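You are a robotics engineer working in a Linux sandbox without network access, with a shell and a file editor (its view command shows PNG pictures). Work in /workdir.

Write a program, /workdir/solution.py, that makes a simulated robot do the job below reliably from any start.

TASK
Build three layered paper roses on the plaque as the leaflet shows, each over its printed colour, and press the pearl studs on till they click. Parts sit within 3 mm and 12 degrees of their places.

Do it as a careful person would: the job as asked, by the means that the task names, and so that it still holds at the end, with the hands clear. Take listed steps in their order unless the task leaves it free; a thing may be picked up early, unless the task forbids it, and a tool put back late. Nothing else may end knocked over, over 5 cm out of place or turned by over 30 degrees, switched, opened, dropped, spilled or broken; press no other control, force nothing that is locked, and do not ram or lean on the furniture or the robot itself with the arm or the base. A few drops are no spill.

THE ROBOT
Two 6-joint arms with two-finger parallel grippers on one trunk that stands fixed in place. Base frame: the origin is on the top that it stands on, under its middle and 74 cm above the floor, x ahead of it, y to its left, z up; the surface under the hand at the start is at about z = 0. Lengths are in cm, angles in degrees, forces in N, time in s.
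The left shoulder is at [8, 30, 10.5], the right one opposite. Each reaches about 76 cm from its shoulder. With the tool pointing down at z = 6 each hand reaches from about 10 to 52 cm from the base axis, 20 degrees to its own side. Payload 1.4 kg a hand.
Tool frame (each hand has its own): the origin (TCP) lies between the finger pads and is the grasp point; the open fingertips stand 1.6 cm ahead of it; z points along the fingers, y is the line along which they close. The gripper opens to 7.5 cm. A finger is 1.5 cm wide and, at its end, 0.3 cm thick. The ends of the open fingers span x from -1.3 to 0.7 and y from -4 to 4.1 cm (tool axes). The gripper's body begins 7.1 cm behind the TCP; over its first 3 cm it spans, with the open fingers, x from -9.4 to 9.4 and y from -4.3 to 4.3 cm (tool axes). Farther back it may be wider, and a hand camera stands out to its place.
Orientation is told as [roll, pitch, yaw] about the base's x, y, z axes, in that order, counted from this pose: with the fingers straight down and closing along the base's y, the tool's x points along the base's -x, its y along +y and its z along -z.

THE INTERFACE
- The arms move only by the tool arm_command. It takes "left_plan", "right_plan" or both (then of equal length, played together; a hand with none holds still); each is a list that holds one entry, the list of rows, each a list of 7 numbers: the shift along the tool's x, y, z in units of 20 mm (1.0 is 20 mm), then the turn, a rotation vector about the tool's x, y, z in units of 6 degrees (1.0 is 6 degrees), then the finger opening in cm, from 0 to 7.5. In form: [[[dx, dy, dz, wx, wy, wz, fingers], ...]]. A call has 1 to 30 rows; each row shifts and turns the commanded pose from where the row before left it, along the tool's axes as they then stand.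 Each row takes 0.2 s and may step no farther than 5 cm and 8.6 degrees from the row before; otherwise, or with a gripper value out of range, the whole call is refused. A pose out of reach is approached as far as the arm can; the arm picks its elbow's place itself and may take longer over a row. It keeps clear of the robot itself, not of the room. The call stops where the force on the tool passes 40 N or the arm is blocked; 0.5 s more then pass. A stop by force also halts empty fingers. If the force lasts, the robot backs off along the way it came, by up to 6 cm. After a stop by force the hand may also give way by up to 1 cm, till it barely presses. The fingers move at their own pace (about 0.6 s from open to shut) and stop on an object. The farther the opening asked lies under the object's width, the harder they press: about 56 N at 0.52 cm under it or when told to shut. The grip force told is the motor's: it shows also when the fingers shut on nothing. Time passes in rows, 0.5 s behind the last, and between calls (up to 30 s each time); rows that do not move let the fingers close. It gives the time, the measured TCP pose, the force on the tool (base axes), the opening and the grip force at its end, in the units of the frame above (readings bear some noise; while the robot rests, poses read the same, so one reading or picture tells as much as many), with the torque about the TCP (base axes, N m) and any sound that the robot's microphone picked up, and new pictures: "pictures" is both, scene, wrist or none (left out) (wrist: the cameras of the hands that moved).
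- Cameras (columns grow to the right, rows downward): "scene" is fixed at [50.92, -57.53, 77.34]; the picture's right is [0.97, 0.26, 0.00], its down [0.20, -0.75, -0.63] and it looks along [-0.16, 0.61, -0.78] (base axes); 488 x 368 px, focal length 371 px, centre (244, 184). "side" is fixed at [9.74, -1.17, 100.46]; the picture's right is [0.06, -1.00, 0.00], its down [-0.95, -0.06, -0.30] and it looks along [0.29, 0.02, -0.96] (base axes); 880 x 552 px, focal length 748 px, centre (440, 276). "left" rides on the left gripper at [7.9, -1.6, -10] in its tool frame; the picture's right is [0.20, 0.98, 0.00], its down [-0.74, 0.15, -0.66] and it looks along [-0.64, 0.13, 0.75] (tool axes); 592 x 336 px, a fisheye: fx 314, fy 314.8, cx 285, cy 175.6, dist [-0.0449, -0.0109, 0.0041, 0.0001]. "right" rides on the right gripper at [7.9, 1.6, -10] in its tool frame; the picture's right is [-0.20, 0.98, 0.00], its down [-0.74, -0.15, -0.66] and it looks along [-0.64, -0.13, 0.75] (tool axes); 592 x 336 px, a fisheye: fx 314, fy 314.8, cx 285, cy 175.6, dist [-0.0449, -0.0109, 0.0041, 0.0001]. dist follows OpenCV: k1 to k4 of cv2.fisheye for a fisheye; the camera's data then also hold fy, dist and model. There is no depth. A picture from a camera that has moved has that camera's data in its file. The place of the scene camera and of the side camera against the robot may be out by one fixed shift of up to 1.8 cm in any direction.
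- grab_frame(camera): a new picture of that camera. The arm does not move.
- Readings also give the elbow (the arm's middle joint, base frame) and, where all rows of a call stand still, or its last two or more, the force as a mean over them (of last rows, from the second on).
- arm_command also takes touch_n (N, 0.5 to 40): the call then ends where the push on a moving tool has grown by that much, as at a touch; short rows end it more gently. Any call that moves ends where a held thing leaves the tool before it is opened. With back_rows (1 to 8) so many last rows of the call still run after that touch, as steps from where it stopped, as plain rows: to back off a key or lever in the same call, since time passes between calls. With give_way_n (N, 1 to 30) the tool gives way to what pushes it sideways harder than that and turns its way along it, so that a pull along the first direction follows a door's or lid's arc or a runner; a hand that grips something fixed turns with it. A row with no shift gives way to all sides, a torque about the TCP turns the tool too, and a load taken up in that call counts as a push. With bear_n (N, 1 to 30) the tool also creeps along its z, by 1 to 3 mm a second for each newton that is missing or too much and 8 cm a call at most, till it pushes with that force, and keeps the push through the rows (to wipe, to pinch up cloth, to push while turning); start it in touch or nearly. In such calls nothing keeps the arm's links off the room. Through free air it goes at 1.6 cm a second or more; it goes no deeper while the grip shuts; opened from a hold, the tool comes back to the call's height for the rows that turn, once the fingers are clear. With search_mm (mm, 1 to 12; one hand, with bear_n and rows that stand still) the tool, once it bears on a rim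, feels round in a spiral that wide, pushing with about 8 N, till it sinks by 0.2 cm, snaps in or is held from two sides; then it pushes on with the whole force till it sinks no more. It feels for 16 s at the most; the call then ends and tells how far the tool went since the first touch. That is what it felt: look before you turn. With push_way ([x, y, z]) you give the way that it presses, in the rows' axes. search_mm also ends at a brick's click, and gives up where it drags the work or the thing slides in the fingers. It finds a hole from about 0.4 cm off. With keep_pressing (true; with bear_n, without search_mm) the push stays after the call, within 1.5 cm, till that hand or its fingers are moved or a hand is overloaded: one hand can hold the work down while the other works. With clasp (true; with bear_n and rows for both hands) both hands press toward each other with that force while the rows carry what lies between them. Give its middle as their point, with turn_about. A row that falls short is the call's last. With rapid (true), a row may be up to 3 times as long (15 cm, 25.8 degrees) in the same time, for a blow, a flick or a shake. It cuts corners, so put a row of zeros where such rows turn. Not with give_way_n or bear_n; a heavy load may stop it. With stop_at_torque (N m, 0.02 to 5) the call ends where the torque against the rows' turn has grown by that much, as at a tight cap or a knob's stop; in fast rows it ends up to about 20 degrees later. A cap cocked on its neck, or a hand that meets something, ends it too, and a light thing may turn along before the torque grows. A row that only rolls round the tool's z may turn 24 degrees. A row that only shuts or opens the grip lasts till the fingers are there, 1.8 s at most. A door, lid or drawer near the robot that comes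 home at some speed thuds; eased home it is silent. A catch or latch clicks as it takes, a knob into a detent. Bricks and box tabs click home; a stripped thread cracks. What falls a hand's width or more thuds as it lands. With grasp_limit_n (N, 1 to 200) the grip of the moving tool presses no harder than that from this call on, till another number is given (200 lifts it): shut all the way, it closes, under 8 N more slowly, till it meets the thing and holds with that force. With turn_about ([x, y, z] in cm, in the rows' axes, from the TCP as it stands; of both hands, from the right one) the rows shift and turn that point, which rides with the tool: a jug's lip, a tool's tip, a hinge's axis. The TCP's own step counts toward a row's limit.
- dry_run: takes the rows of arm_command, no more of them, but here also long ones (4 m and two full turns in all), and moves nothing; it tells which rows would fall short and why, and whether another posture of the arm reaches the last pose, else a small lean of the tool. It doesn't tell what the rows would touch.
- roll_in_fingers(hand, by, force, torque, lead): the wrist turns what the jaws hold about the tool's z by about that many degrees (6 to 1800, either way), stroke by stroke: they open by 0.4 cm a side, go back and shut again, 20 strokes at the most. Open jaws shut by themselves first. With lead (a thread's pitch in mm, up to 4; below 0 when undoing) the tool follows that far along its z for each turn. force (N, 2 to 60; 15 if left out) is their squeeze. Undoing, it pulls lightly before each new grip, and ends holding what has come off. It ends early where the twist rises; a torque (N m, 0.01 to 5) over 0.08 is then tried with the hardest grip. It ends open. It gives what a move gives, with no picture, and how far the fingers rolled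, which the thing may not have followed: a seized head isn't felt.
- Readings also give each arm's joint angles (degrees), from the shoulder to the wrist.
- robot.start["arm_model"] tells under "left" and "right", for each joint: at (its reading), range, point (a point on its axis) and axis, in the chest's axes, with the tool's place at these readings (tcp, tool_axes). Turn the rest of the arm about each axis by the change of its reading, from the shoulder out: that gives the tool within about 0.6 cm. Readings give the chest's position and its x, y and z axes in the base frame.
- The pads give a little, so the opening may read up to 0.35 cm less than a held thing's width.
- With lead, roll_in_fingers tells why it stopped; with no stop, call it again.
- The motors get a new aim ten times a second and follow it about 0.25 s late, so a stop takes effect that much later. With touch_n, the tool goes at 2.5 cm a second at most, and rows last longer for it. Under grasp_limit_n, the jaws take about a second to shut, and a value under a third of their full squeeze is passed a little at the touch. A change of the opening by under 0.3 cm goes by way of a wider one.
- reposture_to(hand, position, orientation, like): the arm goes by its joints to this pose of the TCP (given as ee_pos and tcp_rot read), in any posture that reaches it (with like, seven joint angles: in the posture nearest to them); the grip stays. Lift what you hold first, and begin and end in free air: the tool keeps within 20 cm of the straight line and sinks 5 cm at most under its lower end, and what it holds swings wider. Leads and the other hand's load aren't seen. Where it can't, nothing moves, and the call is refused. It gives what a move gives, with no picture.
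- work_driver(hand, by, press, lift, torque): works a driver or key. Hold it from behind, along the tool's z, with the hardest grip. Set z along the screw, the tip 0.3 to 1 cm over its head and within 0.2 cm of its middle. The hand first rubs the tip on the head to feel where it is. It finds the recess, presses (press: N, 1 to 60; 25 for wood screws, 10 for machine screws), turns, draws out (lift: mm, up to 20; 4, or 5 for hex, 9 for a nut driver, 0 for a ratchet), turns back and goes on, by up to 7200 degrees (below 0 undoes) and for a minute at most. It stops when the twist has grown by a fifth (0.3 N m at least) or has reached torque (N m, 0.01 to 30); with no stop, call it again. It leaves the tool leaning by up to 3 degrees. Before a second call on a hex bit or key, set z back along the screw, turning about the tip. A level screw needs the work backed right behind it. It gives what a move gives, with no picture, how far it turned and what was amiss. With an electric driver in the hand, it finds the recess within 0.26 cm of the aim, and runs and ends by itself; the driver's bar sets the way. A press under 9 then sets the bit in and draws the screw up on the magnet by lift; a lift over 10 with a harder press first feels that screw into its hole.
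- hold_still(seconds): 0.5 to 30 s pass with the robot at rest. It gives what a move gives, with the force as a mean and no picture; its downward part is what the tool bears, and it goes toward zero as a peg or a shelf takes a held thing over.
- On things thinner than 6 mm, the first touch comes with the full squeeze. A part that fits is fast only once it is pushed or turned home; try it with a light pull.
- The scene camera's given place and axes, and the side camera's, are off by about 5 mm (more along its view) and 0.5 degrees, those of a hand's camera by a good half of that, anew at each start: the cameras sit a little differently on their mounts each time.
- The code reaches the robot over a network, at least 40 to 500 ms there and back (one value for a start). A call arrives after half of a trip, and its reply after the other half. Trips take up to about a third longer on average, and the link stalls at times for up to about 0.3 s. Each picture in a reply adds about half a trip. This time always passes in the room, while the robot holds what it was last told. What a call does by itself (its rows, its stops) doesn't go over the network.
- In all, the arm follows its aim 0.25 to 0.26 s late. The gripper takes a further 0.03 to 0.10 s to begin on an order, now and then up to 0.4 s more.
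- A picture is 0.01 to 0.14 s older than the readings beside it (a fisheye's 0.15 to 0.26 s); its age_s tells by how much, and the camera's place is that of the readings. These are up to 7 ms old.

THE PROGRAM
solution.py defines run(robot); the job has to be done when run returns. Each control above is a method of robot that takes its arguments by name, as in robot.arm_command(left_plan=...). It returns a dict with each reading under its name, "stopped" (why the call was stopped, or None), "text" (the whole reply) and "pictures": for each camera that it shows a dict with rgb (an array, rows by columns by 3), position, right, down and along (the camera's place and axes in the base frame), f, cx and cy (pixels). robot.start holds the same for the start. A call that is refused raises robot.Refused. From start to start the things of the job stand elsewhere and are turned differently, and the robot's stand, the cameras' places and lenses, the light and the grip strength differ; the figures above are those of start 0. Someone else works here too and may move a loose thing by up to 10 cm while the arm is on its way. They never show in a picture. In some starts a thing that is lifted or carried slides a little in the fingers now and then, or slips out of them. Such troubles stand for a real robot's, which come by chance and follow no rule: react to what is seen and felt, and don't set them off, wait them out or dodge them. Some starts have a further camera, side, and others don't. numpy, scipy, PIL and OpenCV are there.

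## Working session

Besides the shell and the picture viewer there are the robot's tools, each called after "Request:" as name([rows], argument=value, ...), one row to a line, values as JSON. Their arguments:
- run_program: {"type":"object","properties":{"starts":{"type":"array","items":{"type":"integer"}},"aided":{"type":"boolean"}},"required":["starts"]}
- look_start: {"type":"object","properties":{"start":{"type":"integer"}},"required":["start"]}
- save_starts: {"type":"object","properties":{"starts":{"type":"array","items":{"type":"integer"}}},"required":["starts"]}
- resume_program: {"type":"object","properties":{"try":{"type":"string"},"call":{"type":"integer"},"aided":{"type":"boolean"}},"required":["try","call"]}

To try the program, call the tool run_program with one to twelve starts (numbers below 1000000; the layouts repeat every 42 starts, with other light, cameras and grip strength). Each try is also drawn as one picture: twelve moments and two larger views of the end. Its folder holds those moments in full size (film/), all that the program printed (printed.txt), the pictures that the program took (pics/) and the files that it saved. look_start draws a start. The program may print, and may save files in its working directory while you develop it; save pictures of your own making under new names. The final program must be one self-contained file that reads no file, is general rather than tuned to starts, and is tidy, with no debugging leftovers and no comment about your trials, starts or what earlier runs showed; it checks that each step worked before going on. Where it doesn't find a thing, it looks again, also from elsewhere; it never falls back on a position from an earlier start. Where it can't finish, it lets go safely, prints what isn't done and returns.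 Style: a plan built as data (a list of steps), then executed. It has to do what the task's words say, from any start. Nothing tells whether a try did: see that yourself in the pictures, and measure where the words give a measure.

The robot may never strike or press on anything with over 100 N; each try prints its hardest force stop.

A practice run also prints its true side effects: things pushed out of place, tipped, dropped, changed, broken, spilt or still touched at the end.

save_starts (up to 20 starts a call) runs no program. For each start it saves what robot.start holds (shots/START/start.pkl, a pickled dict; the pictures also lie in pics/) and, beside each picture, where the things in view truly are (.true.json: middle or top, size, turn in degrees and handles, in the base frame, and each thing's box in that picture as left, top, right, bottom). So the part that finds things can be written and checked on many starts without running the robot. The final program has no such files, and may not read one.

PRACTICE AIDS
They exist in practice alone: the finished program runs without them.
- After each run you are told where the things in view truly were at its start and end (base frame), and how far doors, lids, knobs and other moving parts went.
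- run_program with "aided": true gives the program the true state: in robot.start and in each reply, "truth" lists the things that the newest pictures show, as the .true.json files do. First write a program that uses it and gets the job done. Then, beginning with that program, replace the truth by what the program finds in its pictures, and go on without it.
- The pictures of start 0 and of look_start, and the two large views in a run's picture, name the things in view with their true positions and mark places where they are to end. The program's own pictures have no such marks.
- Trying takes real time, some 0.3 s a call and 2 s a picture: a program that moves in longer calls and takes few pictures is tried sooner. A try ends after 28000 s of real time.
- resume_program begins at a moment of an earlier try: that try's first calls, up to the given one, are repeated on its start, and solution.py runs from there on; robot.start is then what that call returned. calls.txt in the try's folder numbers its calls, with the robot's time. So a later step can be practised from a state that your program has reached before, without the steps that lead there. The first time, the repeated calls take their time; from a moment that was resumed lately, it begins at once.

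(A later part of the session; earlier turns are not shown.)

```bash
cd /workdir && cat src/c_parts.py src/d_plaque.py
```

```text
# ---------------------------------------------------------------- the parts

# Hue, hue spread and least saturation of each paper colour.
TINTS = {"pink": (338, 24, 0.2), "yellow": (44, 17, 0.36), "purple": (270, 24, 0.2), "green": (112, 30, 0.25)}
HUB_RADIUS, HUB_HEIGHT, HOLE_RADIUS = 0.75, 0.45, 0.16


def tinted(colours, tint):
    """Which of these colours are the paper of this tint."""
    hue, strength, value = np.moveaxis(cv2.cvtColor(colours.astype(np.float32), cv2.COLOR_RGB2HSV), -1, 0)
    if tint == "pearl":
        warm = colours[..., 0] > 0.96 * colours[..., 2]
        return warm & (abs(greenness(colours) - 0.022) < 0.062) & (strength < 0.18) & (value > 45)
    middle, spread, least = TINTS[tint]
    return (abs(wrap(hue - middle, 360)) < spread) & (strength > least) & (strength * value > 11)


def greenness(colours):
    return 1 - (colours[..., 0] + colours[..., 2] + 2) / (2 * colours[..., 1] + 2)


def saturation(colours):
    return 1 - colours.min(-1) / np.maximum(colours.max(-1), 1)


def ring(radius, height, count=24):
    angles = np.linspace(0, 2 * np.pi, count, endpoint=False)
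    return np.c_[radius * np.cos(angles), radius * np.sin(angles), np.full(count, height)]


class Shape:
    """A part's outline as convex pieces. Its frame lies under the hub, with x along one lobe."""

    def __init__(self, lobes, edge):
        self.lobes, self.edge = lobes, np.array(edge)
        self.radius, self.height = self.edge[:, 0].max(), self.edge[:, -1].max()
        self.period = 2 * np.pi / (lobes or 36)
        if lobes:
            lobe = np.r_[self.edge, self.edge[:0:-1] * [1, -1, 1]]
            pieces = [lobe @ turn(Z * 2 * np.pi * k / lobes) for k in range(lobes)] + [ring(HUB_RADIUS, HUB_HEIGHT)]
        else:
            pieces = [np.concatenate([ring(*level) for level in edge])]
        self.corners = np.concatenate(pieces)
        self.pieces = np.split(np.arange(len(self.corners)), np.cumsum([len(piece) for piece in pieces])[:-1])

    def hulls(self, pixels):
        return [piece[cv2.convexHull(pixels[piece].astype(np.float32), returnPoints=False)[:, 0]]
                for piece in self.pieces]

    def draw(self, canvas, pixels):
        for hull in self.hulls(pixels):
            cv2.fillConvexPoly(canvas, np.round(pixels[hull] * 8).astype(np.int32), 1, shift=3)
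        return canvas

    def outline(self, pixels):
        """Points on the silhouette, as weights of the corners, with their outward normals."""
        weights, normals, picks = [], [], np.eye(len(pixels))
        for hull in self.hulls(pixels):
            following = np.roll(hull, -1)
            sides = pixels[following] - pixels[hull]
            run = np.r_[0, np.cumsum(norm(sides, axis=1))]
            share, side = np.modf(np.interp(np.arange(0, run[-1] - 0.1, 2), run, np.arange(len(run))))
            side = side.astype(int)
            weights += list(picks[hull[side]] * (1 - share[:, None]) + picks[following[side]] * share[:, None])
            normals += list(unit(sides[side, ::-1] * [1, -1]))
        weights, normals = np.reshape(weights, (-1, len(pixels))), np.reshape(normals, (-1, 2))
        corner = pixels.min(0) - 5
        covered = self.draw(np.zeros((2 * np.ptp(pixels, axis=0)[::-1] + 20).astype(int), np.uint8),
                            2 * (pixels - corner))
        outer = np.ones(len(weights), bool)
        for distance in (1.2, 2.5):
            probe = np.round(2 * (weights @ pixels + distance * normals - corner)).astype(int)
            outer &= covered[probe[:, 1], probe[:, 0]] == 0
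        return weights[outer], normals[outer]


# Half the edge of one lobe from its tip inward; for the stud, radius and height along its side.
SHAPES = {
    "leaf": Shape(2, [(3.63, 0, 0.73), (3.3, 0.4, 0.67), (2.94, 0.74, 0.62), (2.55, 1.02, 0.57), (2.16, 1.19, 0.53),
                      (1.73, 1.24, 0.48), (1.29, 1.12, 0.46), (0.86, 0.82, 0.44), (0.48, 0.36, 0.45)]),
    "large": Shape(5, [(2.83, 0, 1.63), (2.79, 0.46, 1.62), (2.72, 0.88, 1.54), (2.55, 1.29, 1.37), (2.25, 1.5, 1.14),
                       (1.89, 1.5, 0.92), (1.46, 1.32, 0.74), (1.0, 0.85, 0.59), (0.55, 0.4, 0.44)]),
    "medium": Shape(5, [(2.17, 0, 1.53), (2.14, 0.35, 1.51), (2.09, 0.67, 1.44), (1.98, 0.99, 1.28),
                        (1.75, 1.15, 1.05), (1.43, 1.18, 0.79), (0.83, 0.8, 0.48), (0.4, 0.5, 0.4)]),
    "small": Shape(5, [(1.56, 0, 1.24), (1.55, 0.23, 1.23), (1.52, 0.45, 1.17), (1.45, 0.66, 1.05),
                       (1.3, 0.8, 0.87), (1.08, 0.83, 0.66), (0.68, 0.64, 0.44), (0.4, 0.5, 0.4)]),
    "stud": Shape(0, [(0.5, 0), (0.7, 0.25), (0.7, 1.03), (0.57, 1.25), (0.32, 1.47)]),
}


def find_hole(view, frame):
    """The pixel of the hole's middle in a part at this pose in the camera frame, or None."""
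    steps = np.linspace(-0.45, 0.45, 37)
    spots = np.dstack([*np.meshgrid(steps, steps), np.full((37, 37), HUB_HEIGHT)])
    pixels = view.lens.pixels(carry(frame, spots))
    if not view.shows(pixels).all():
        return None
    colours, disc = view.sample(pixels), norm(spots[..., :2], axis=2) < 0.45
    paper = np.median(colours[disc], axis=0)
    chroma = paper - paper.mean()
    gone = np.clip(1 - colours @ chroma / max(chroma @ chroma, 1), 0, 1) * disc
    labels, count = ndimage.label(gone > 0.5)
    if not count:
        return None
    hole = labels == np.bincount(labels[labels > 0]).argmax()
    size = np.sqrt(hole.sum() / np.pi) * (steps[1] - steps[0]) / HOLE_RADIUS
    middle = spots[hole].mean(0)
    if not 0.65 < size < 1.3 or norm(spots[hole] - middle, axis=1).max() > 1.35 * size * HOLE_RADIUS:
        return None
    return view.lens.pixels(carry(frame, middle))


def match_outline(view, shape, tint, frame, reach):
    """Corner weights, found pixels and normals of the silhouette, and how many of its points are in view."""
    def paper_to_other(colours):
        inside, outside = beside(colours, -2), beside(colours, 2)
        if tint != "pearl":
            return norm(slope(colours), axis=2) / 2.5 * (tinted(inside, tint) & ~tinted(outside, tint))
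        change = norm(slope(colours / colours.mean(2, keepdims=True).clip(1), 1), axis=2) / 0.012
        grey = (saturation(inside) < 0.45) & (saturation(outside) > saturation(inside) - 0.06)
        return np.hypot(change, slope(colours.mean(2)) / 5) * grey

    pixels = view.lens.pixels(carry(frame, shape.corners))
    weights, normals = shape.outline(np.clip(pixels, -200, 800))
    shift, found = view.search(weights @ pixels, normals, reach, paper_to_other)
    edges = weights @ pixels + normals * shift[:, None]
    return weights[found], edges[found], normals[found], view.shows(weights @ pixels).sum()


def fit_part(view, kind, tint, expected, spread, reaches):
    """Fits a part's pose in the camera frame to its silhouette and its hole.

    spread is the covariance of a step from the expected pose. A seventh unknown lets the silhouette swell, as
    blur makes it. Gives the pose, its new spread and the share of the visible outline that was found.
    """
    shape, step = SHAPES[kind], np.zeros(7)
    stiffness = np.linalg.inv(np.linalg.cholesky(block_diag(spread, 0.5 ** 2)))
    for reach in reaches:
        weights, edges, normals, visible = match_outline(view, shape, tint, nudged(expected, step), reach)
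        points = weights @ shape.corners
        hole = find_hole(view, nudged(expected, step)) if shape.lobes and reach < 4 else None
        if hole is not None:
            points, edges = np.r_[points, [Z * HUB_HEIGHT] * 16], np.r_[edges, [hole] * 16]
            normals = np.r_[normals, np.tile(np.eye(2), (8, 1))]
        outer = np.arange(len(points)) < len(weights)

        def misfit(x):
            return ((view.lens.pixels(carry(nudged(expected, x), points)) - edges) * normals).sum(1) + x[6] * outer

        step, information = robust_fit(misfit, step, max(0.7, reach / 4), lambda x: stiffness @ x, 3)
    share = (abs(misfit(step)[outer]) < 1).sum() / max(visible, 12)
    return nudged(expected, step), np.linalg.inv(information)[:6, :6], share


def patches(view, tint, least=20):
    """The pixels of each connected patch of this tint."""
    mask = tinted(cv2.GaussianBlur(view.rgb, (0, 0), 0.9), tint).astype(np.uint8) & view.free
    count, labels, stats, _ = cv2.connectedComponentsWithStats(cv2.morphologyEx(mask, cv2.MORPH_OPEN, np.ones((3, 3))))
    return [np.argwhere(labels == k)[:, ::-1] for k in range(1, count) if least <= stats[k, 4] < 30000]


# ---------------------------------------------------------------- the plaque

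# The plaque's frame lies in the middle of its top face, x along it and the writing toward -y.
PLAQUE_HALF = np.array([12.5, 6.5])
PLAQUE_TOP = 1.6
BORDER_HALF = np.array([11.27, 5.28])
PINS = {"pink": (-7.8, -0.4), "yellow": (0.0, 1.8), "purple": (7.8, -0.4)}
PIN_HEIGHT = 2.45
PRINTED_ROSE = np.array([2.08, 2.04, 1.91, 1.89, 2.04, 2.07, 2.00, 1.95, 1.90, 1.99, 2.09, 2.04,
                         1.96, 1.92, 2.01, 2.11, 2.04, 2.00, 1.97, 2.00, 2.04, 2.10, 2.02, 1.87,
                         2.01, 2.07, 2.03, 2.00, 1.97, 1.97, 2.00, 2.08, 2.06, 1.91, 1.94, 1.99])


def border_points():
    points, tangents = [], []
    for along, count in ((0, 44), (1, 20)):
        for side in (-1, 1):
            line = np.zeros((count, 3))
            line[:, along] = np.linspace(-1, 1, count) * (BORDER_HALF[along] - 0.5)
            line[:, 1 - along] = side * BORDER_HALF[1 - along]
            points += list(line)
            tangents += [np.eye(3)[along]] * count
    return np.array(points), np.array(tangents)


def rose_points(colour):
    rim = ring(PRINTED_ROSE, 0, len(PRINTED_ROSE))
    return rim + [*PINS[colour], 0], unit(np.roll(rim, 1, 0) - np.roll(rim, -1, 0))


def gold_line(colours):
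    smooth = ndimage.gaussian_filter1d(colours, 0.6 / STEP, axis=1)
    left, right = beside(smooth, -3.5), beside(smooth, 3.5)
    paper = (left + right) / 2 + 1
    dip = 1 - smooth / paper
    plain = (saturation(left) < 0.25) & (saturation(right) < 0.25) & (abs(left - right).sum(2) < 0.15 * paper.sum(2))
    return dip[..., 2] / 0.06 * plain * (dip[..., 2] - dip[..., 0] > 0.02)


def ink_to_paper(colours):
    inside, outside = beside(colours, -2.5), beside(colours, 3)
    fits = (saturation(inside) > 0.22) & (saturation(outside) < 0.2) & (outside.sum(2) > inside.sum(2))
    return -slope(saturation(colours)) / 0.03 * fits


def fit_plaque(view, plaque, spread, bare, reaches):
    """Fits the plaque's pose in the camera frame to its border line and its bare printed roses.

    spread is the covariance of a step from the expected pose. Gives the pose, its new spread and the matches.
    """
    features = [(*border_points(), gold_line)] + [(*rose_points(colour), ink_to_paper) for colour in bare]
    step, stiffness = np.zeros(6), np.linalg.inv(np.linalg.cholesky(spread))
    for reach in reaches:
        frame, matches = nudged(plaque, step), []
        for points, tangents, strength in features:
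            pixels, normals = edge_normals(view.lens, carry(frame, points), tangents @ frame[:3, :3].T)
            shift, found = view.search(pixels, normals, reach, strength)
            matches.append(np.c_[points, pixels + normals * shift[:, None], normals][found])
        matches = np.concatenate(matches)

        def misfit(x):
            pixels = view.lens.pixels(carry(nudged(plaque, x), matches[:, :3]))
            return ((pixels - matches[:, 3:5]) * matches[:, 5:]).sum(1)

        step, information = robust_fit(misfit, step, max(0.7, reach / 5), lambda x: stiffness @ x)
    return nudged(plaque, step), np.linalg.inv(information), matches[abs(misfit(step)) < 1]


def spot_plaque(view, heights):
    """Rough poses of the plaque, from pairs of roses, printed or this high, that lie as far apart as its pins."""
    roses = []
    for colour in PINS:
        level = PLAQUE_TOP + heights[colour]
        for patch in patches(view, colour):
            rim = view.on_level(cv2.convexHull(patch.astype(np.int32))[:, 0], level)[:, :2].astype(np.float32)
            middle, radius = cv2.minEnclosingCircle(rim)
            around = view.pixels(ring(radius + 1.0, level) + [*middle, 0])[None]
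            paper = tinted(view.sample(around), "pearl")[view.shows(around)]
            if 0.9 < radius < 4.5 and len(paper) and paper.mean() > 0.3:
                roses.append((colour, np.array(middle)))
    guesses = []
    for (first, here), (second, there) in itertools.combinations(roses, 2):
        seen, printed = there - here, np.subtract(PINS[second], PINS[first])
        if first != second and 0.8 < norm(seen) / norm(printed) < 1.25:
            turned = turn(Z * (np.arctan2(*seen[::-1]) - np.arctan2(*printed[::-1])))
            eye = view.frame[:3, 3]
            pin = eye + (np.r_[here, PLAQUE_TOP] - eye) * norm(printed) / norm(seen)
            guesses.append(pose(turned, pin - turned @ [*PINS[first], 0]))
    return guesses


def find_plaque(view, guesses, bare, spread, reaches):
    """The best fit from these rough poses: the pose in the camera frame and its spread, or None."""
    best, most = None, 0
    for guess in guesses:
        seen, left, matches = fit_plaque(view, inverse(view.frame) @ guess, spread, bare, reaches)
        on_border = (abs(matches[:, :2]) == BORDER_HALF).any(1).sum()
        visible = view.shows(view.lens.pixels(carry(seen, border_points()[0]))).sum()
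        if on_border > max(14, 0.55 * visible) and len(matches) > most:
            best, most = (seen, left), len(matches)
    return best


def calibrate(arms, sightings):
    """Sets each arm's errors from (arm, joints, plaque in camera, spread); gives the plaque's pose."""
    def plaque_at(x):
        return pose(turn(Z * x[2]), [x[0], x[1], PLAQUE_TOP])

    def misfit(x):
        errors = dict(zip(arms, x[3:].reshape(len(arms), -1)))
        rows = [(error - USUAL_ERROR) / ERROR_SPREAD for error in errors.values()]
        for (arm, joints, seen, _), weight in zip(sightings, weights):
            row = weight @ offset(seen, inverse(arm.tool_at(joints, errors[arm]) @ arm.mount) @ plaque_at(x))
            rows.append(row / (1 + row @ row / 16) ** 0.25)
        return np.concatenate(rows)

    play = np.diag(np.repeat([0.07, 0.15 * DEG], 3) ** 2)
    weights = [np.linalg.inv(np.linalg.cholesky(sighting[3] + play)) for sighting in sightings]
    arm, joints, seen, _ = sightings[0]
    first = arm.tool_at(joints) @ arm.mount @ seen
    fit = least_squares(misfit, np.r_[first[:2, 3], heading(first), np.ravel([arm.error for arm in arms])]).x
    for arm, error in zip(arms, fit[3:].reshape(len(arms), -1)):
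        arm.error = error
    return plaque_at(fit)
```

```bash
cd /workdir && cat src/e_arm.py src/f_room.py
```

```text
# ---------------------------------------------------------------- moving an arm

# How far each joint's command must lead before the joint slides, backward and forward.
FRICTION_LAG = np.array([[0.5, 1.5, 1.1, 1.35, 1.2, 0.9], [0.5, 1.4, 0.75, 1.35, 1.2, 0.9]]) * DEG
GIVE = 0.12  # the share of a command that a joint follows before it slides
WIDE_OPEN = 7.5

# Axes and the joints that serve them in fine moves. The swing is left out, since it has play.
SIDEWAYS, UPRIGHT, ANY_WAY = ([0, 1], [3, 4]), ([2], [1]), ([0, 1, 2], [1, 3, 4])

# How an arm differs from its readings, as usual value and spread: the shift and turn of its base,
# those of its hand, six joint offsets, the sag of shoulder, elbow and wrist, and two wrist scale errors.
USUAL_ERROR, ERROR_SPREAD = np.concatenate([
    [(0, 1.0), (0, 0.5), (0, 0.3)], np.radians([(0, 0.15), (-1, 0.3), (0, 0.1)]),
    [(0, 0.1), (0, 0.1), (-0.1, 0.2)], np.radians([(0, 0.4), (0, 0.4), (0, 0.4)]),
    np.radians([(0, 0.7), (0, 0.7), (0, 0.6), (0, 2.5), (0, 2), (0, 2)]),
    np.radians([(0.3, 0.3), (0.2, 0.3), (0.4, 0.4), (0, 3), (0, 0.5)])]).T


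def joint_errors(joints, error):
    sag = error[18:21] * np.sin(np.cumsum(joints[1:4]))
    return error[12:18] + [0, sag[0], sag[1], sag[2] + error[21] * (joints[3] - 1.2) ** 2 / 2, error[22] * joints[4], 0]


class Trouble(Exception):
    """A step didn't come off."""


class PlaqueMoved(Trouble):
    """The plaque isn't where it was last seen."""


class Hopeless(Exception):
    """Trying a step again is of no use."""


class Arm:
    """Drives one arm by its joints and knows how its readings differ from the truth."""

    def __init__(self, robot, name):
        self.robot, self.name, self.partner = robot, name, None
        self.linkage = Linkage(robot.start["arm_model"][name], Z * 10.5)
        self.error = USUAL_ERROR
        self.lag = FRICTION_LAG.copy()
        self.balance = np.ones(3, np.float32)
        self.sounds, self.load, self.held = "", None, None
        self.note(robot.start)
        self.aim, self.opening = self.joints, WIDE_OPEN
        self.mount = inverse(self.read) @ camera_pose(robot.start["pictures"][name])

    def note(self, reply):
        self.reply = reply
        self.sounds += str(reply.get("heard", ""))
        turned = Rotation.from_euler("xyz", reply[f"{self.name}_tcp_rot"], degrees=True).as_matrix()
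        self.read = pose(turned @ TOOL_DOWN, reply[f"{self.name}_ee_pos"])
        self.joints = self.linkage.solve(self.read)
        if self.joints is None:
            self.joints = self.linkage.from_reading(reply[f"{self.name}_joint angles"])
        self.width = reply[f"{self.name}_grip_width"]

    def tool_at(self, joints, error=None):
        """The tool's true pose at these joint readings."""
        error = self.error if error is None else error
        return nudged(self.footing(error) @ self.linkage.tool(joints + joint_errors(joints, error)), error[6:12])

    def footing(self, error):
        base = pose(at=[*self.linkage.base, 0])
        return nudged(base, error[:6]) @ inverse(base)

    @property
    def tool(self):
        return self.tool_at(self.joints)

    def solve(self, tool, room=3 * DEG):
        """The joint readings that truly put the tool there, or None."""
        hand = nudged(np.eye(4), self.error[6:12])
        true = self.linkage.solve(inverse(self.footing(self.error)) @ tool @ inverse(hand))
        if true is None:
            return None
        joints = true - joint_errors(true - joint_errors(true, self.error), self.error)
        return joints if self.linkage.room(joints) > room else None

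    def approach(self, tool, most=14 * DEG):
        """Joints that put the fingertips there, with the hand leaning out as little as its reach allows."""
        tip = carry(tool, Z * FINGERTIP)
        axis = np.cross(unit(np.r_[tip[:2] - self.linkage.base, 0]), Z)
        leaning = (pose(turn(axis * angle), tip) @ pose(at=-tip) @ tool for angle in np.arange(0, most, DEG))
        return next((joints for joints in map(self.solve, leaning) if joints is not None), None)

    def snap(self):
        """A raw picture, with the readings that belong to it."""
        view = View(self.robot.grab_frame(camera=self.name)["pictures"][self.name])
        view.arm, view.joints, view.width, view.partner_joints = self, self.joints, self.width, self.partner.joints
        return view

    def develop(self, view):
        """Gives a raw picture its true place and colours, and hides the robot in it."""
        view.frame = self.tool_at(view.joints) @ self.mount
        view.rgb *= self.balance
        view.hide_fingers(self.mount, view.width)
        view.hide_arm(self.linkage.base, self.linkage.chain(view.joints)[0][:2])
        places, _, tool = self.partner.linkage.chain(view.partner_joints)
        view.hide_arm(self.partner.linkage.base, [*places, carry(tool, -3 * Z)])
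        return view

    def look(self):
        return self.develop(self.snap())

    def rows(self, path):
        """The rows of a plan that leads the command along this path of joints."""
        tools = [self.linkage.tool(joints) for joints in path]
        steps = [offset(*pair) / np.repeat([2, 6 * DEG], 3) for pair in zip(tools, tools[1:])]
        return np.c_[np.reshape(steps, (-1, 6)), np.full(len(steps), self.opening)]

    def can_follow(self, goals):
        path = [self.aim, *np.concatenate([np.linspace(*pair, 6)[1:] for pair in zip([self.aim] + goals, goals)])]
        try:
            return "fall short" not in self.robot.dry_run(**{f"{self.name}_plan": [self.rows(path).tolist()]})["text"]
        except self.robot.Refused:
            return False

    def command(self, aims, opening=None, rest=2, **options):
        """Leads the joints' command through these aims and lets it rest for some rows."""
        self.opening = self.opening if opening is None else min(opening, WIDE_OPEN)
        rows = []
        for aim in aims:
            aim = np.clip(aim, self.linkage.limits[0] + 0.5 * DEG, self.linkage.limits[1] - 0.5 * DEG)
            count, excess = 0.5, 2
            while excess > 1:
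                count = int(np.ceil(count * excess))
                leg = self.rows(np.linspace(self.aim, aim, count + 1))
                excess = max(norm(leg[:, :3], axis=1).max() / 2, norm(leg[:, 3:6], axis=1).max() / 1.33)
            rows += leg.tolist()
            self.aim = aim
        rows += [[0.0] * 6 + [float(self.opening)]] * rest
        for first in range(0, len(rows), 30):
            self.note(self.robot.arm_command(**{f"{self.name}_plan": [rows[first:first + 30]]}, **options))
            if self.reply["stopped"] or "out of reach" in self.reply["text"]:
                reason = self.reply["stopped"] or "out of reach"
                self.take_stock()
                raise Trouble(f"the {self.name} arm stopped: {reason}")

    def relax(self):
        """Takes back the command's lead, so that no joint creeps on or pushes."""
        self.command([self.joints + 0.2 * np.clip(self.aim - self.joints, -self.lag[0], self.lag[1])])

    def take_stock(self):
        """Sets the commanded pose to where the hand is, after a call that was cut short."""
        self.aim = self.joints
        try:
            self.note(self.robot.reposture_to(hand=self.name, position=list(self.reply[f"{self.name}_ee_pos"]),
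                                              orientation=list(self.reply[f"{self.name}_tcp_rot"])))
        except self.robot.Refused:
            pass

    def lead(self, aim, joints, goal):
        """The command that takes joints to the goal in spite of their friction."""
        way = np.sign(goal - joints)
        slack = np.where(way > 0, self.lag[1], self.lag[0]) - way * (aim - joints)
        distance = abs(goal - joints)
        return aim + way * np.clip(distance + slack, 0.7 * distance, distance / GIVE)

    def move(self, *goals, **options):
        """Takes the joints through these goals, and learns their lag from where they end."""
        if any(goal is None for goal in goals):
            raise Trouble(f"the {self.name} arm doesn't reach there")
        aims, aim, before, joints = [], self.aim, self.joints, self.joints
        for goal in goals:
            aim, before, joints = self.lead(aim, joints, goal), joints, goal
            aims += [aim - 0.9 * (goal - before), aim] if abs(goal - before).max() > DEG else [aim]
        self.command(aims, **options)
        for lag, usual, way in zip(self.lag, FRICTION_LAG, (-1, 1)):
            seen = way * (self.aim - self.joints)
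            slid = (way * (self.joints - before) > 0.6 * DEG) & (abs(seen / usual - 1) < 0.7)
            lag += 0.3 * slid * (seen - lag)

    def jacobian(self, point):
        """The shift of this point of the tool, and the tool's turn, for each joint's turn."""
        jacobian = self.linkage.jacobian(self.joints + joint_errors(self.joints, self.error))
        jacobian[:3] += np.cross(jacobian[3:].T, self.tool[:3, :3] @ point).T
        return jacobian

    def settle(self, tool, across, upright, point=Z * FINGERTIP, swing=True, tries=8):
        """Creeps, with the least motion, till a point of the tool is within these distances of its place."""
        weights = np.array([1, 1, 0.6, 1.2, 1.2, 1.2])
        for attempt in range(tries + 1):
            miss = np.r_[carry(tool, point) - carry(self.tool, point), turn_vector(tool @ inverse(self.tool))]
            there = norm(miss[:2]) < across and abs(miss[2]) < upright
            if there or attempt == tries:
                return there
            moving = np.array([swing, 1, 1, 1, 1, 1])
            system = np.r_[self.jacobian(point) * moving * weights[:, None], 4 * np.eye(6)]
            self.move(self.joints + moving * np.linalg.lstsq(system, np.r_[miss * weights, np.zeros(6)], rcond=None)[0])

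    def creep(self, point, goal, means, within, tries=8):
        """Brings a point of the tool to its goal along some axes, by as many joints; the others hold still."""
        axes, joints = means
        for attempt in range(tries + 1):
            miss = (goal - carry(self.tool, point))[axes]
            if norm(miss) < within or attempt == tries:
                return norm(miss) < within
            step = np.zeros(6)
            step[joints] = np.linalg.solve(self.jacobian(point)[np.ix_(axes, joints)], miss)
            self.move(self.joints + step)


# ---------------------------------------------------------------- the room

CELL = 0.5
MAP_X, MAP_Y = np.arange(-8, 82, CELL), np.arange(-90, 90, CELL)
MAP = np.dstack([*np.meshgrid(MAP_X, MAP_Y, indexing="ij"), np.zeros((len(MAP_X), len(MAP_Y)))])
STAND_SLOPE, STAND_HEIGHT, STAND_DEPTH = 63 * DEG, 28, 16
TRAVEL_HEIGHT = 6.8
TRAY_FLOOR, TRAY_RIM = 0.4, 1.2

# Balls (x, y, z, radius) that cover the gripper's body and its camera, in the tool frame.
HAND_BALLS = np.array([(x, y, -9.3, 2.3) for x in (-7.2, -4.2, -1.2) for y in (-2.8, 0, 2.8)]
                      + [(8.2, y, -10.3, 2.8) for y in (-1.8, 1.8)] + [(3.5, 0, -11.5, 2.5), (-4.4, 0, -12.5, 3.6)])


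def cells(points):
    rows = np.round((np.asarray(points)[..., :2] - MAP[0, 0, :2]) / CELL).astype(int)
    return tuple(np.moveaxis(np.clip(rows, 0, np.subtract(MAP.shape[:2], 1)), -1, 0))


def is_table(colours):
    balance = (colours[..., 0] - colours[..., 2]) / colours[..., 1].clip(1)
    return (abs(greenness(colours) - 0.16) < 0.075) & (abs(balance) < 0.1) & (colours[..., 1] > 35)


def is_tray(colours):
    red, green, blue = np.moveaxis(colours, -1, 0)
    return (blue > 1.07 * red) & (blue < 1.45 * red) & (blue > 0.98 * green) & (red < green) & (green < 150)


def rectangle(half, height):
    corners = np.array([(1, 1), (1, -1), (-1, -1), (-1, 1), (1, 1)]) * half
    line = np.concatenate([np.linspace(a, b, int(norm(a - b) / 0.2)) for a, b in zip(corners, corners[1:])])
    return np.c_[line, np.full(len(line), height)]


def outside(frame, half, points):
    """How far points lie outside of a rectangle; below zero within it."""
    return (abs(carry(inverse(frame), points)[..., :2]) - half).max(-1)


def find_trays(mask):
    """The pose and the half size of each tray on the map."""
    trays = []
    labels, count = ndimage.label(ndimage.binary_opening(mask, np.ones((5, 5))))
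    for label in range(1, count + 1):
        middle, size, angle = cv2.minAreaRect(MAP[labels == label][:, :2].astype(np.float32))
        if min(size) > 15:
            trays.append((pose(turn(Z * angle * DEG), [*middle, 0]), np.array(size) / 2))
    return trays


def finger_points(opening):
    """Points on both fingers, in the tool frame."""
    points = [np.linspace(solid[k], solid[k + 4], 5) for solid in FINGER_SOLIDS for k in range(4)]
    points = np.concatenate(points + [[(0.05, 0, FINGERTIP), (0.05, 0.27, FINGERTIP)]]) + Y * opening / 2
    return np.r_[points, points * [1, -1, 1]]


def drawn_in(joints, share):
    """These joints with the arm drawn some way toward a high, compact posture."""
    return np.r_[joints[0], joints[1:4] + share * (np.radians([5, 88, 85]) - joints[1:4]), joints[4:]]


def most_unlike(postures, count):
    """The first of these postures and those that differ most from it and each other."""
    chosen = postures[:1]
    while len(chosen) < min(count, len(postures)):
        chosen.append(max(postures, key=lambda joints: min(norm(joints - other) for other in chosen)))
    return chosen


class Room:
    """The table top, the leaflet stands at its back and the wall, as seen from above."""

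    def __init__(self, views, bases, plaque):
        table, tray, seen = np.zeros((3, *MAP.shape[:2]))
        for view in views:
            pixels = view.pixels(MAP + Z * 0.6)
            colours = view.sample(pixels, cv2.blur(view.rgb, (3, 3)))
            shown = view.shows(pixels) * (view.frame[2, 3] / norm(MAP - view.frame[:3, 3], axis=2)) ** 4
            table, tray, seen = table + shown * is_table(colours), tray + shown * is_tray(colours), seen + shown
        labels, _ = ndimage.label(ndimage.binary_opening(ndimage.binary_closing(table + tray > 0), iterations=3))
        self.top = ndimage.binary_fill_holes(labels == np.bincount(labels[labels > 0]).argmax())
        self.plaque, self.trays = plaque, find_trays(self.top & (tray > 0.5 * seen))
        known = [outside(*box, MAP) < 1 for box in self.trays + [(plaque, PLAQUE_HALF)]]
        self.cluttered = ndimage.binary_opening((table < 0.3 * seen) & ~np.any(known, 0), np.ones((12, 12)))
        back = np.where(self.top, MAP[..., 0], 0).max(0)
        back = ndimage.grey_closing(back, 24)
        self.foot = np.percentile(back[back > 30], 15)
        self.wall = max(self.foot + STAND_DEPTH, np.percentile(back, 90) - 1)
        self.beside_stand = (ndimage.distance_transform_edt(back > self.foot + 4) - 1) * CELL
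        self.bases = bases

    def floor(self, place):
        """The height of what a thing at this place lies on."""
        if outside(self.plaque, PLAQUE_HALF, place) < 0:
            return PLAQUE_TOP
        return TRAY_FLOOR if any(outside(*tray, place) < -0.25 for tray in self.trays) else 0.0

    def from_edges(self, places):
        """How far places are from the nearest edge of a tray or of the plaque."""
        return np.min([abs(outside(*box, places)) for box in self.trays + [(self.plaque, PLAQUE_HALF)]], axis=0)

    def edges(self):
        """Points on the low things that stand on the table."""
        rims = [carry(frame, rectangle(half - inset, TRAY_RIM)) for frame, half in self.trays for inset in (0.1, 0.5)]
        others = MAP[self.cluttered & ~ndimage.binary_erosion(self.cluttered)] + Z * 2
        pins = carry(self.plaque, [(*pin, PIN_HEIGHT) for pin in PINS.values()])
        return np.concatenate([*rims, others, pins, carry(self.plaque, rectangle(PLAQUE_HALF, 0))])

    def gaps(self, points):
        """How far each point is from the stands, the wall and the robot's posts."""
        x, z = points[:, 0], points[:, 2]
        front = (self.foot - x) * np.sin(STAND_SLOPE) + z * np.cos(STAND_SLOPE)
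        stand = np.maximum.reduce([front, self.beside_stand[cells(points)[1]], z - STAND_HEIGHT])
        mast = norm(points[:, :2], axis=1) - np.interp(z, (4, 10), (4.7, 2.4))
        posts = [norm(points[:, :2] - base, axis=1) - 3.8 for base in self.bases]
        return np.minimum.reduce([stand, self.wall - x, mast, *posts])

    def clearance(self, arm, joints, opening=WIDE_OPEN):
        """How far the arm is from anything tall, and its hand's body from what lies on the table."""
        places, wrist, ideal = arm.linkage.chain(joints + joint_errors(joints, arm.error))
        tool = arm.tool_at(joints)
        motors = carry(inverse(ideal), np.r_[carry(wrist, [X * 0, X * 4.5]), places[2:]])
        middles, radii = carry(tool, np.r_[HAND_BALLS[:, :3], motors]), np.r_[HAND_BALLS[:, 3], 3.6, 3.6, 4.5]
        fingers = carry(tool, finger_points(opening))
        return min((np.minimum(self.gaps(middles), middles[:, 2]) - radii).min(), self.gaps(fingers).min() + 1.5)

    def routes(self, arm, goal):
        """Lists of joint goals that lead there: first those high enough for the fingers and their load."""
        def room_on(goals):
            path = np.concatenate([np.linspace(*pair, 16) for pair in zip([arm.joints] + goals, goals)])
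            tips = np.array([carry(arm.tool_at(joints), fingers)[:, 2].min() for joints in path])
            free = np.array([self.clearance(arm, joints, arm.opening) for joints in path])
            return min(tips.min() - min(tips[0], tips[-1], TRAVEL_HEIGHT) + 0.4,
                       free.min() - min(free[0], free[-1], 3) + 0.4)

        fingers = finger_points(arm.opening)
        routes = [[goal]] + [[drawn_in(arm.joints, share), drawn_in(goal, share), goal] for share in (0.25, 0.6, 1)]
        return sorted(routes, key=lambda goals: max(0, -room_on(goals)))

    def vantages(self, arm, point, distances):
        """Joints that show this point ahead of the fingers, from the first distance that has any; steepest first."""
        bearing = np.arctan2(*(point[:2] - arm.linkage.base)[::-1])
        sight, found = unit(np.array([0, -0.25, 1])), []
        for angles in itertools.product((5, -10, -25, -40), (-30, 0, 30), (-100, -60, 0, 60, 100)):
            turned = turn(Z * bearing) @ Rotation.from_euler("YXZ", angles, degrees=True).as_matrix() @ TOOL_DOWN
            tool = pose(turned, point - turned @ carry(arm.mount, sight * distances[0]))
            joints = arm.solve(tool)
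            high = carry(tool, finger_points(WIDE_OPEN))[:, 2].min() > TRAVEL_HEIGHT + 1.4
            if joints is not None and high and self.clearance(arm, joints) > 4:
                found.append((((tool @ arm.mount)[:3, :3] @ sight)[2], joints))
        if not found and distances[1:]:
            return self.vantages(arm, point, distances[1:])
        return [joints for _, joints in sorted(found, key=lambda entry: entry[0])]
```

```bash
cd /workdir && cat src/g_spot.py src/h_grasp.py
```

```text
# ---------------------------------------------------------------- finding loose parts

KINDS = {"green": ["leaf"], "pearl": ["stud"], **{colour: ["large", "medium", "small"] for colour in PINS}}


class Part:
    """A loose part as it was last seen; worth tells how good that look was."""

    def __init__(self, kind, tint, frame, worth):
        self.kind, self.tint, self.frame, self.worth = kind, tint, frame, worth
        self.shape, self.spread = SHAPES[kind], np.zeros((6, 6))

    @property
    def place(self):
        return self.frame[:3, 3]

    def refit(self, view, play, reaches=(10, 6, 3, 2)):
        """The part with its pose fitted to this view, having moved by about play; None where it doesn't fit."""
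        seen, spread, share = fit_part(view, self.kind, self.tint, inverse(view.frame) @ self.frame,
                                       self.spread + play, reaches)
        fitted = Part(self.kind, self.tint, view.frame @ seen, self.worth)
        fitted.spread = spread
        return fitted if share > 0.5 else None


def silhouette(view, shape, frame):
    pixels = np.clip(view.pixels(carry(frame, shape.corners)), -500, 1000)
    return shape.draw(np.zeros_like(view.free), pixels)


def centroid(mask):
    moments = cv2.moments(mask, True)
    return np.array([moments["m10"], moments["m01"]]) / max(moments["m00"], 1)


def overlay(view, mask, shape, frame):
    """Slides a shape over its floor till it covers the mask; gives how well it does, and its pose."""
    level, goal = carry(frame, Z * shape.height / 2)[2], centroid(mask)
    drawn = silhouette(view, shape, frame) & view.free
    for _ in range(2):
        if drawn.any():
            frame = pose(at=view.on_level(goal, level) - view.on_level(centroid(drawn), level)) @ frame
            drawn = silhouette(view, shape, frame) & view.free
    return cv2.countNonZero(drawn & mask) / cv2.countNonZero(drawn | mask), frame


def surroundings(view, place, radius):
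    """The share of a ring around this place that shows table or tray."""
    pixels = view.pixels(ring(radius, 0, 36) + place)[None]
    colours = view.sample(pixels)
    return ((is_table(colours) | is_tray(colours)) & view.shows(pixels)).sum() / max(view.shows(pixels).sum(), 12)


def recognise(view, room, patch, tint):
    """The part that this patch of one tint shows, or None."""
    middle = view.on_level(patch.mean(0), 1.0)
    distance = norm(middle - view.frame[:3, 3])
    if distance > 58 or view.frame[2, 3] < 0.3 * distance or norm(middle) < 8:
        return None
    mask = np.zeros_like(view.free)
    mask[patch[:, 1], patch[:, 0]] = 1
    floor, fits = room.floor(middle), []
    for kind in KINDS[tint]:
        shape = SHAPES[kind]
        frames = [pose(turn(Z * angle), [*middle[:2], floor]) for angle in np.arange(0, shape.period, 12 * DEG)]
        if 0.3 < len(patch) / max(cv2.countNonZero(silhouette(view, shape, frames[0])), 1) < 2.2:
            fits += [(*overlay(view, mask, shape, frame), kind) for frame in frames]
    overlap, frame, kind = max(fits, key=lambda fit: fit[0], default=(0, None, None))
    if overlap < (0.4 if tint == "pearl" else 0.55):
        return None
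    shown = view.shows(view.pixels(carry(frame, SHAPES[kind].corners))).mean()
    around = surroundings(view, carry(frame, Z * 0.6), SHAPES[kind].radius + 0.9)
    if shown < 0.5 or around < 0.45:
        return None
    part = Part(kind, tint, frame, overlap * shown ** 2 * np.sqrt(around / max(distance, 20)))
    return measure(view, room, part) if distance < 28 else part


def measure(view, room, part):
    """The part's exact pose from a close view. It lies flat on its floor unless it clearly leans."""
    floor, on_edge = room.floor(part.place), room.from_edges(part.place) < part.shape.radius + 0.8
    height = 0.08 + 0.01 * max(0, norm(part.place[:2] - view.arm.linkage.base) - 42)
    tilt = {"stud": 0.01, "leaf": 0.08 if on_edge else 0.015}.get(part.kind, 0.15 if on_edge else 0.04)
    part.frame = levelled(part.frame, floor)
    fitted = part.refit(view, scatter([0.5, 0.5, height], tilt, 0.3 if part.shape.lobes else 0.001), (8, 6, 4, 3, 2))
    if fitted and lean(fitted.frame) > 3.5 * DEG:
        part.frame = pose(fitted.frame, [*fitted.place[:2], floor + HUB_RADIUS * lean(fitted.frame)])
        return part.refit(view, scatter([0.5, 0.5, height], tilt, 0.1))
    return fitted


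def spot_parts(view, room):
    """All parts that lie on the table or in the trays in this view."""
    parts = [recognise(view, room, patch, tint) for tint in KINDS for patch in patches(view, tint)]
    return [part for part in parts if part]


def plainly_in(view, part):
    """Whether this view has to show the part, if it is still there."""
    near = norm(part.place - view.frame[:3, 3]) < min(36, 1.5 * view.frame[2, 3])
    return near and view.shows(view.pixels(carry(part.frame, part.shape.corners))).all()


def merge(known, found):
    """The known parts and those just found; of two sightings of the same part, the better one."""
    for part in found:
        same = [old for old in known if old.tint == part.tint
                and norm(old.place - part.place) < max(old.shape.radius, part.shape.radius, 2)]
        if all(part.worth > 0.9 * old.worth for old in same):
            known = [old for old in known if old not in same] + [part]
    return known


# ---------------------------------------------------------------- choosing a grasp

# Where a part is held: the height on it, how far below that the fingertips end, its width there, the opening
# to come with, the force, and the step between the directions from which it can be held.
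Grip = namedtuple("Grip", "height depth width opening force step")
GRIPS = {"leaf": Grip(0.25, 0.15, 1.5, 2.9, 10, 180 * DEG), "large": Grip(1.55, 0.65, 5.6, 7.2, 4, 18 * DEG),
         "medium": Grip(1.45, 0.65, 4.3, 5.9, 4, 18 * DEG), "small": Grip(1.2, 0.44, 3.1, 4.6, 4, 18 * DEG),
         "stud": Grip(0.85, 0.25, 1.4, 2.9, 25, 20 * DEG)}
# The hand's tilts and their cost: below zero it reaches farther, but its camera sees flatter.
TILTS = {0: 0, 10: 0.2, -10: 1, 22: 1.5, -20: 3, -28: 5}
DETOUR = 3  # the cost of setting a part down and taking it anew

Grasp = namedtuple("Grasp", "cost arm part hold joints direct")


def hold(kind, tilt, around):
    """The tool's pose in the frame of a part that it holds."""
    grip = GRIPS[kind]
    turned = turn(Z * around) @ turn(Y * tilt * DEG) @ TOOL_DOWN
    return pose(turned, Z * grip.height) @ pose(at=Z * (grip.depth - FINGERTIP))


def effort(room, arm, tool, opening, spare=4 * DEG):
    """How awkward a pose is for an arm; infinite where it can't or mustn't take it."""
    joints = arm.solve(raised(tool, 0.8), spare)
    if joints is None:
        return np.inf
    free = room.clearance(arm, joints, opening) - 0.5
    if free < 0.5:
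        return np.inf
    return max(0, 3 - free) + max(0, -joints[1] / DEG - 10) / 8 + joints[4] ** 2 * 2 + joints[5] ** 2 / 4


def stances(room, arm, kind, frame):
    """The effort of each way (tilt, around) in which an arm can hold a part at this pose."""
    ways = itertools.product(TILTS, np.arange(0, 6.28, GRIPS[kind].step))
    efforts = {way: effort(room, arm, frame @ hold(kind, *way), GRIPS[kind].opening) for way in ways}
    return {way: cost for way, cost in efforts.items() if cost < np.inf}


def finger_room(tool, grip, things, floor):
    """How far the fingers stay from the tops of these things and, roughly, from the floor."""
    fingers = carry(tool, np.r_[finger_points(grip.opening), finger_points(grip.width)])
    apart = fingers[fingers[:, 2] < 5, None] - things
    apart[..., 2] = np.maximum(apart[..., 2], 0)
    return min(norm(apart, axis=2).min(initial=1), fingers[:, 2].min() - floor + 0.8)


def grasps(room, arms, part, others, at_pin):
    """All ways to pick a part up. at_pin holds each arm's stances over the pin; a direct grasp serves there too."""
    things = np.concatenate([room.edges()] + [carry(other.frame, other.shape.corners) for other in others])
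    things = things[norm(things - part.place, axis=1) < 9]
    anew = DETOUR + min((cost + TILTS[way[0]] for ways in at_pin.values() for way, cost in ways.items()), default=np.inf)
    leaning = part.kind == "stud" and room.from_edges(part.place) < 1.3
    period = part.shape.period if part.shape.lobes else GRIPS[part.kind].step
    found = []
    for arm in arms:
        for (tilt, around), cost in stances(room, arm, part.kind, part.frame).items():
            tool = part.frame @ hold(part.kind, tilt, around)
            cost += TILTS[tilt] / 2 + 25 * max(0, 0.8 - finger_room(tool, GRIPS[part.kind], things, room.floor(part.place))) ** 2
            onward = TILTS[tilt] + min((there for way, there in at_pin[arm].items() if not leaning and way[0] == tilt and -20 <= tilt <= 10
                                        and abs(wrap(way[1] - around, period)) < DEG), default=np.inf)
            found.append(Grasp(cost + min(onward, anew), arm, part, hold(part.kind, tilt, around), arm.solve(raised(tool, 0.8)), onward <= anew))
    return [grasp for grasp in found if grasp.cost < np.inf]


def free_spots(room, parts, arms):
    """Places to set a part down on, those handiest for these arms first."""
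    spots = MAP[::4, ::4].reshape(-1, 3)
    open_ground = ndimage.distance_transform_edt(room.top & ~room.cluttered)[::4, ::4].ravel() * CELL
    free = [open_ground, room.from_edges(spots), outside(room.plaque, PLAQUE_HALF, spots), room.gaps(spots) - 5]
    free += [norm(spots - part.place, axis=1) - part.shape.radius for part in parts]
    free = np.min(free, axis=0)
    cost = np.max([abs(norm(spots[:, :2] - arm.linkage.base, axis=1) - 31) for arm in arms], axis=0)
    cost = np.maximum(cost, 5) - 3 * np.minimum(free, 6)
    return [spots[k] + Z * room.floor(spots[k]) for k in np.argsort(cost) if free[k] > 3.8][:40]
```

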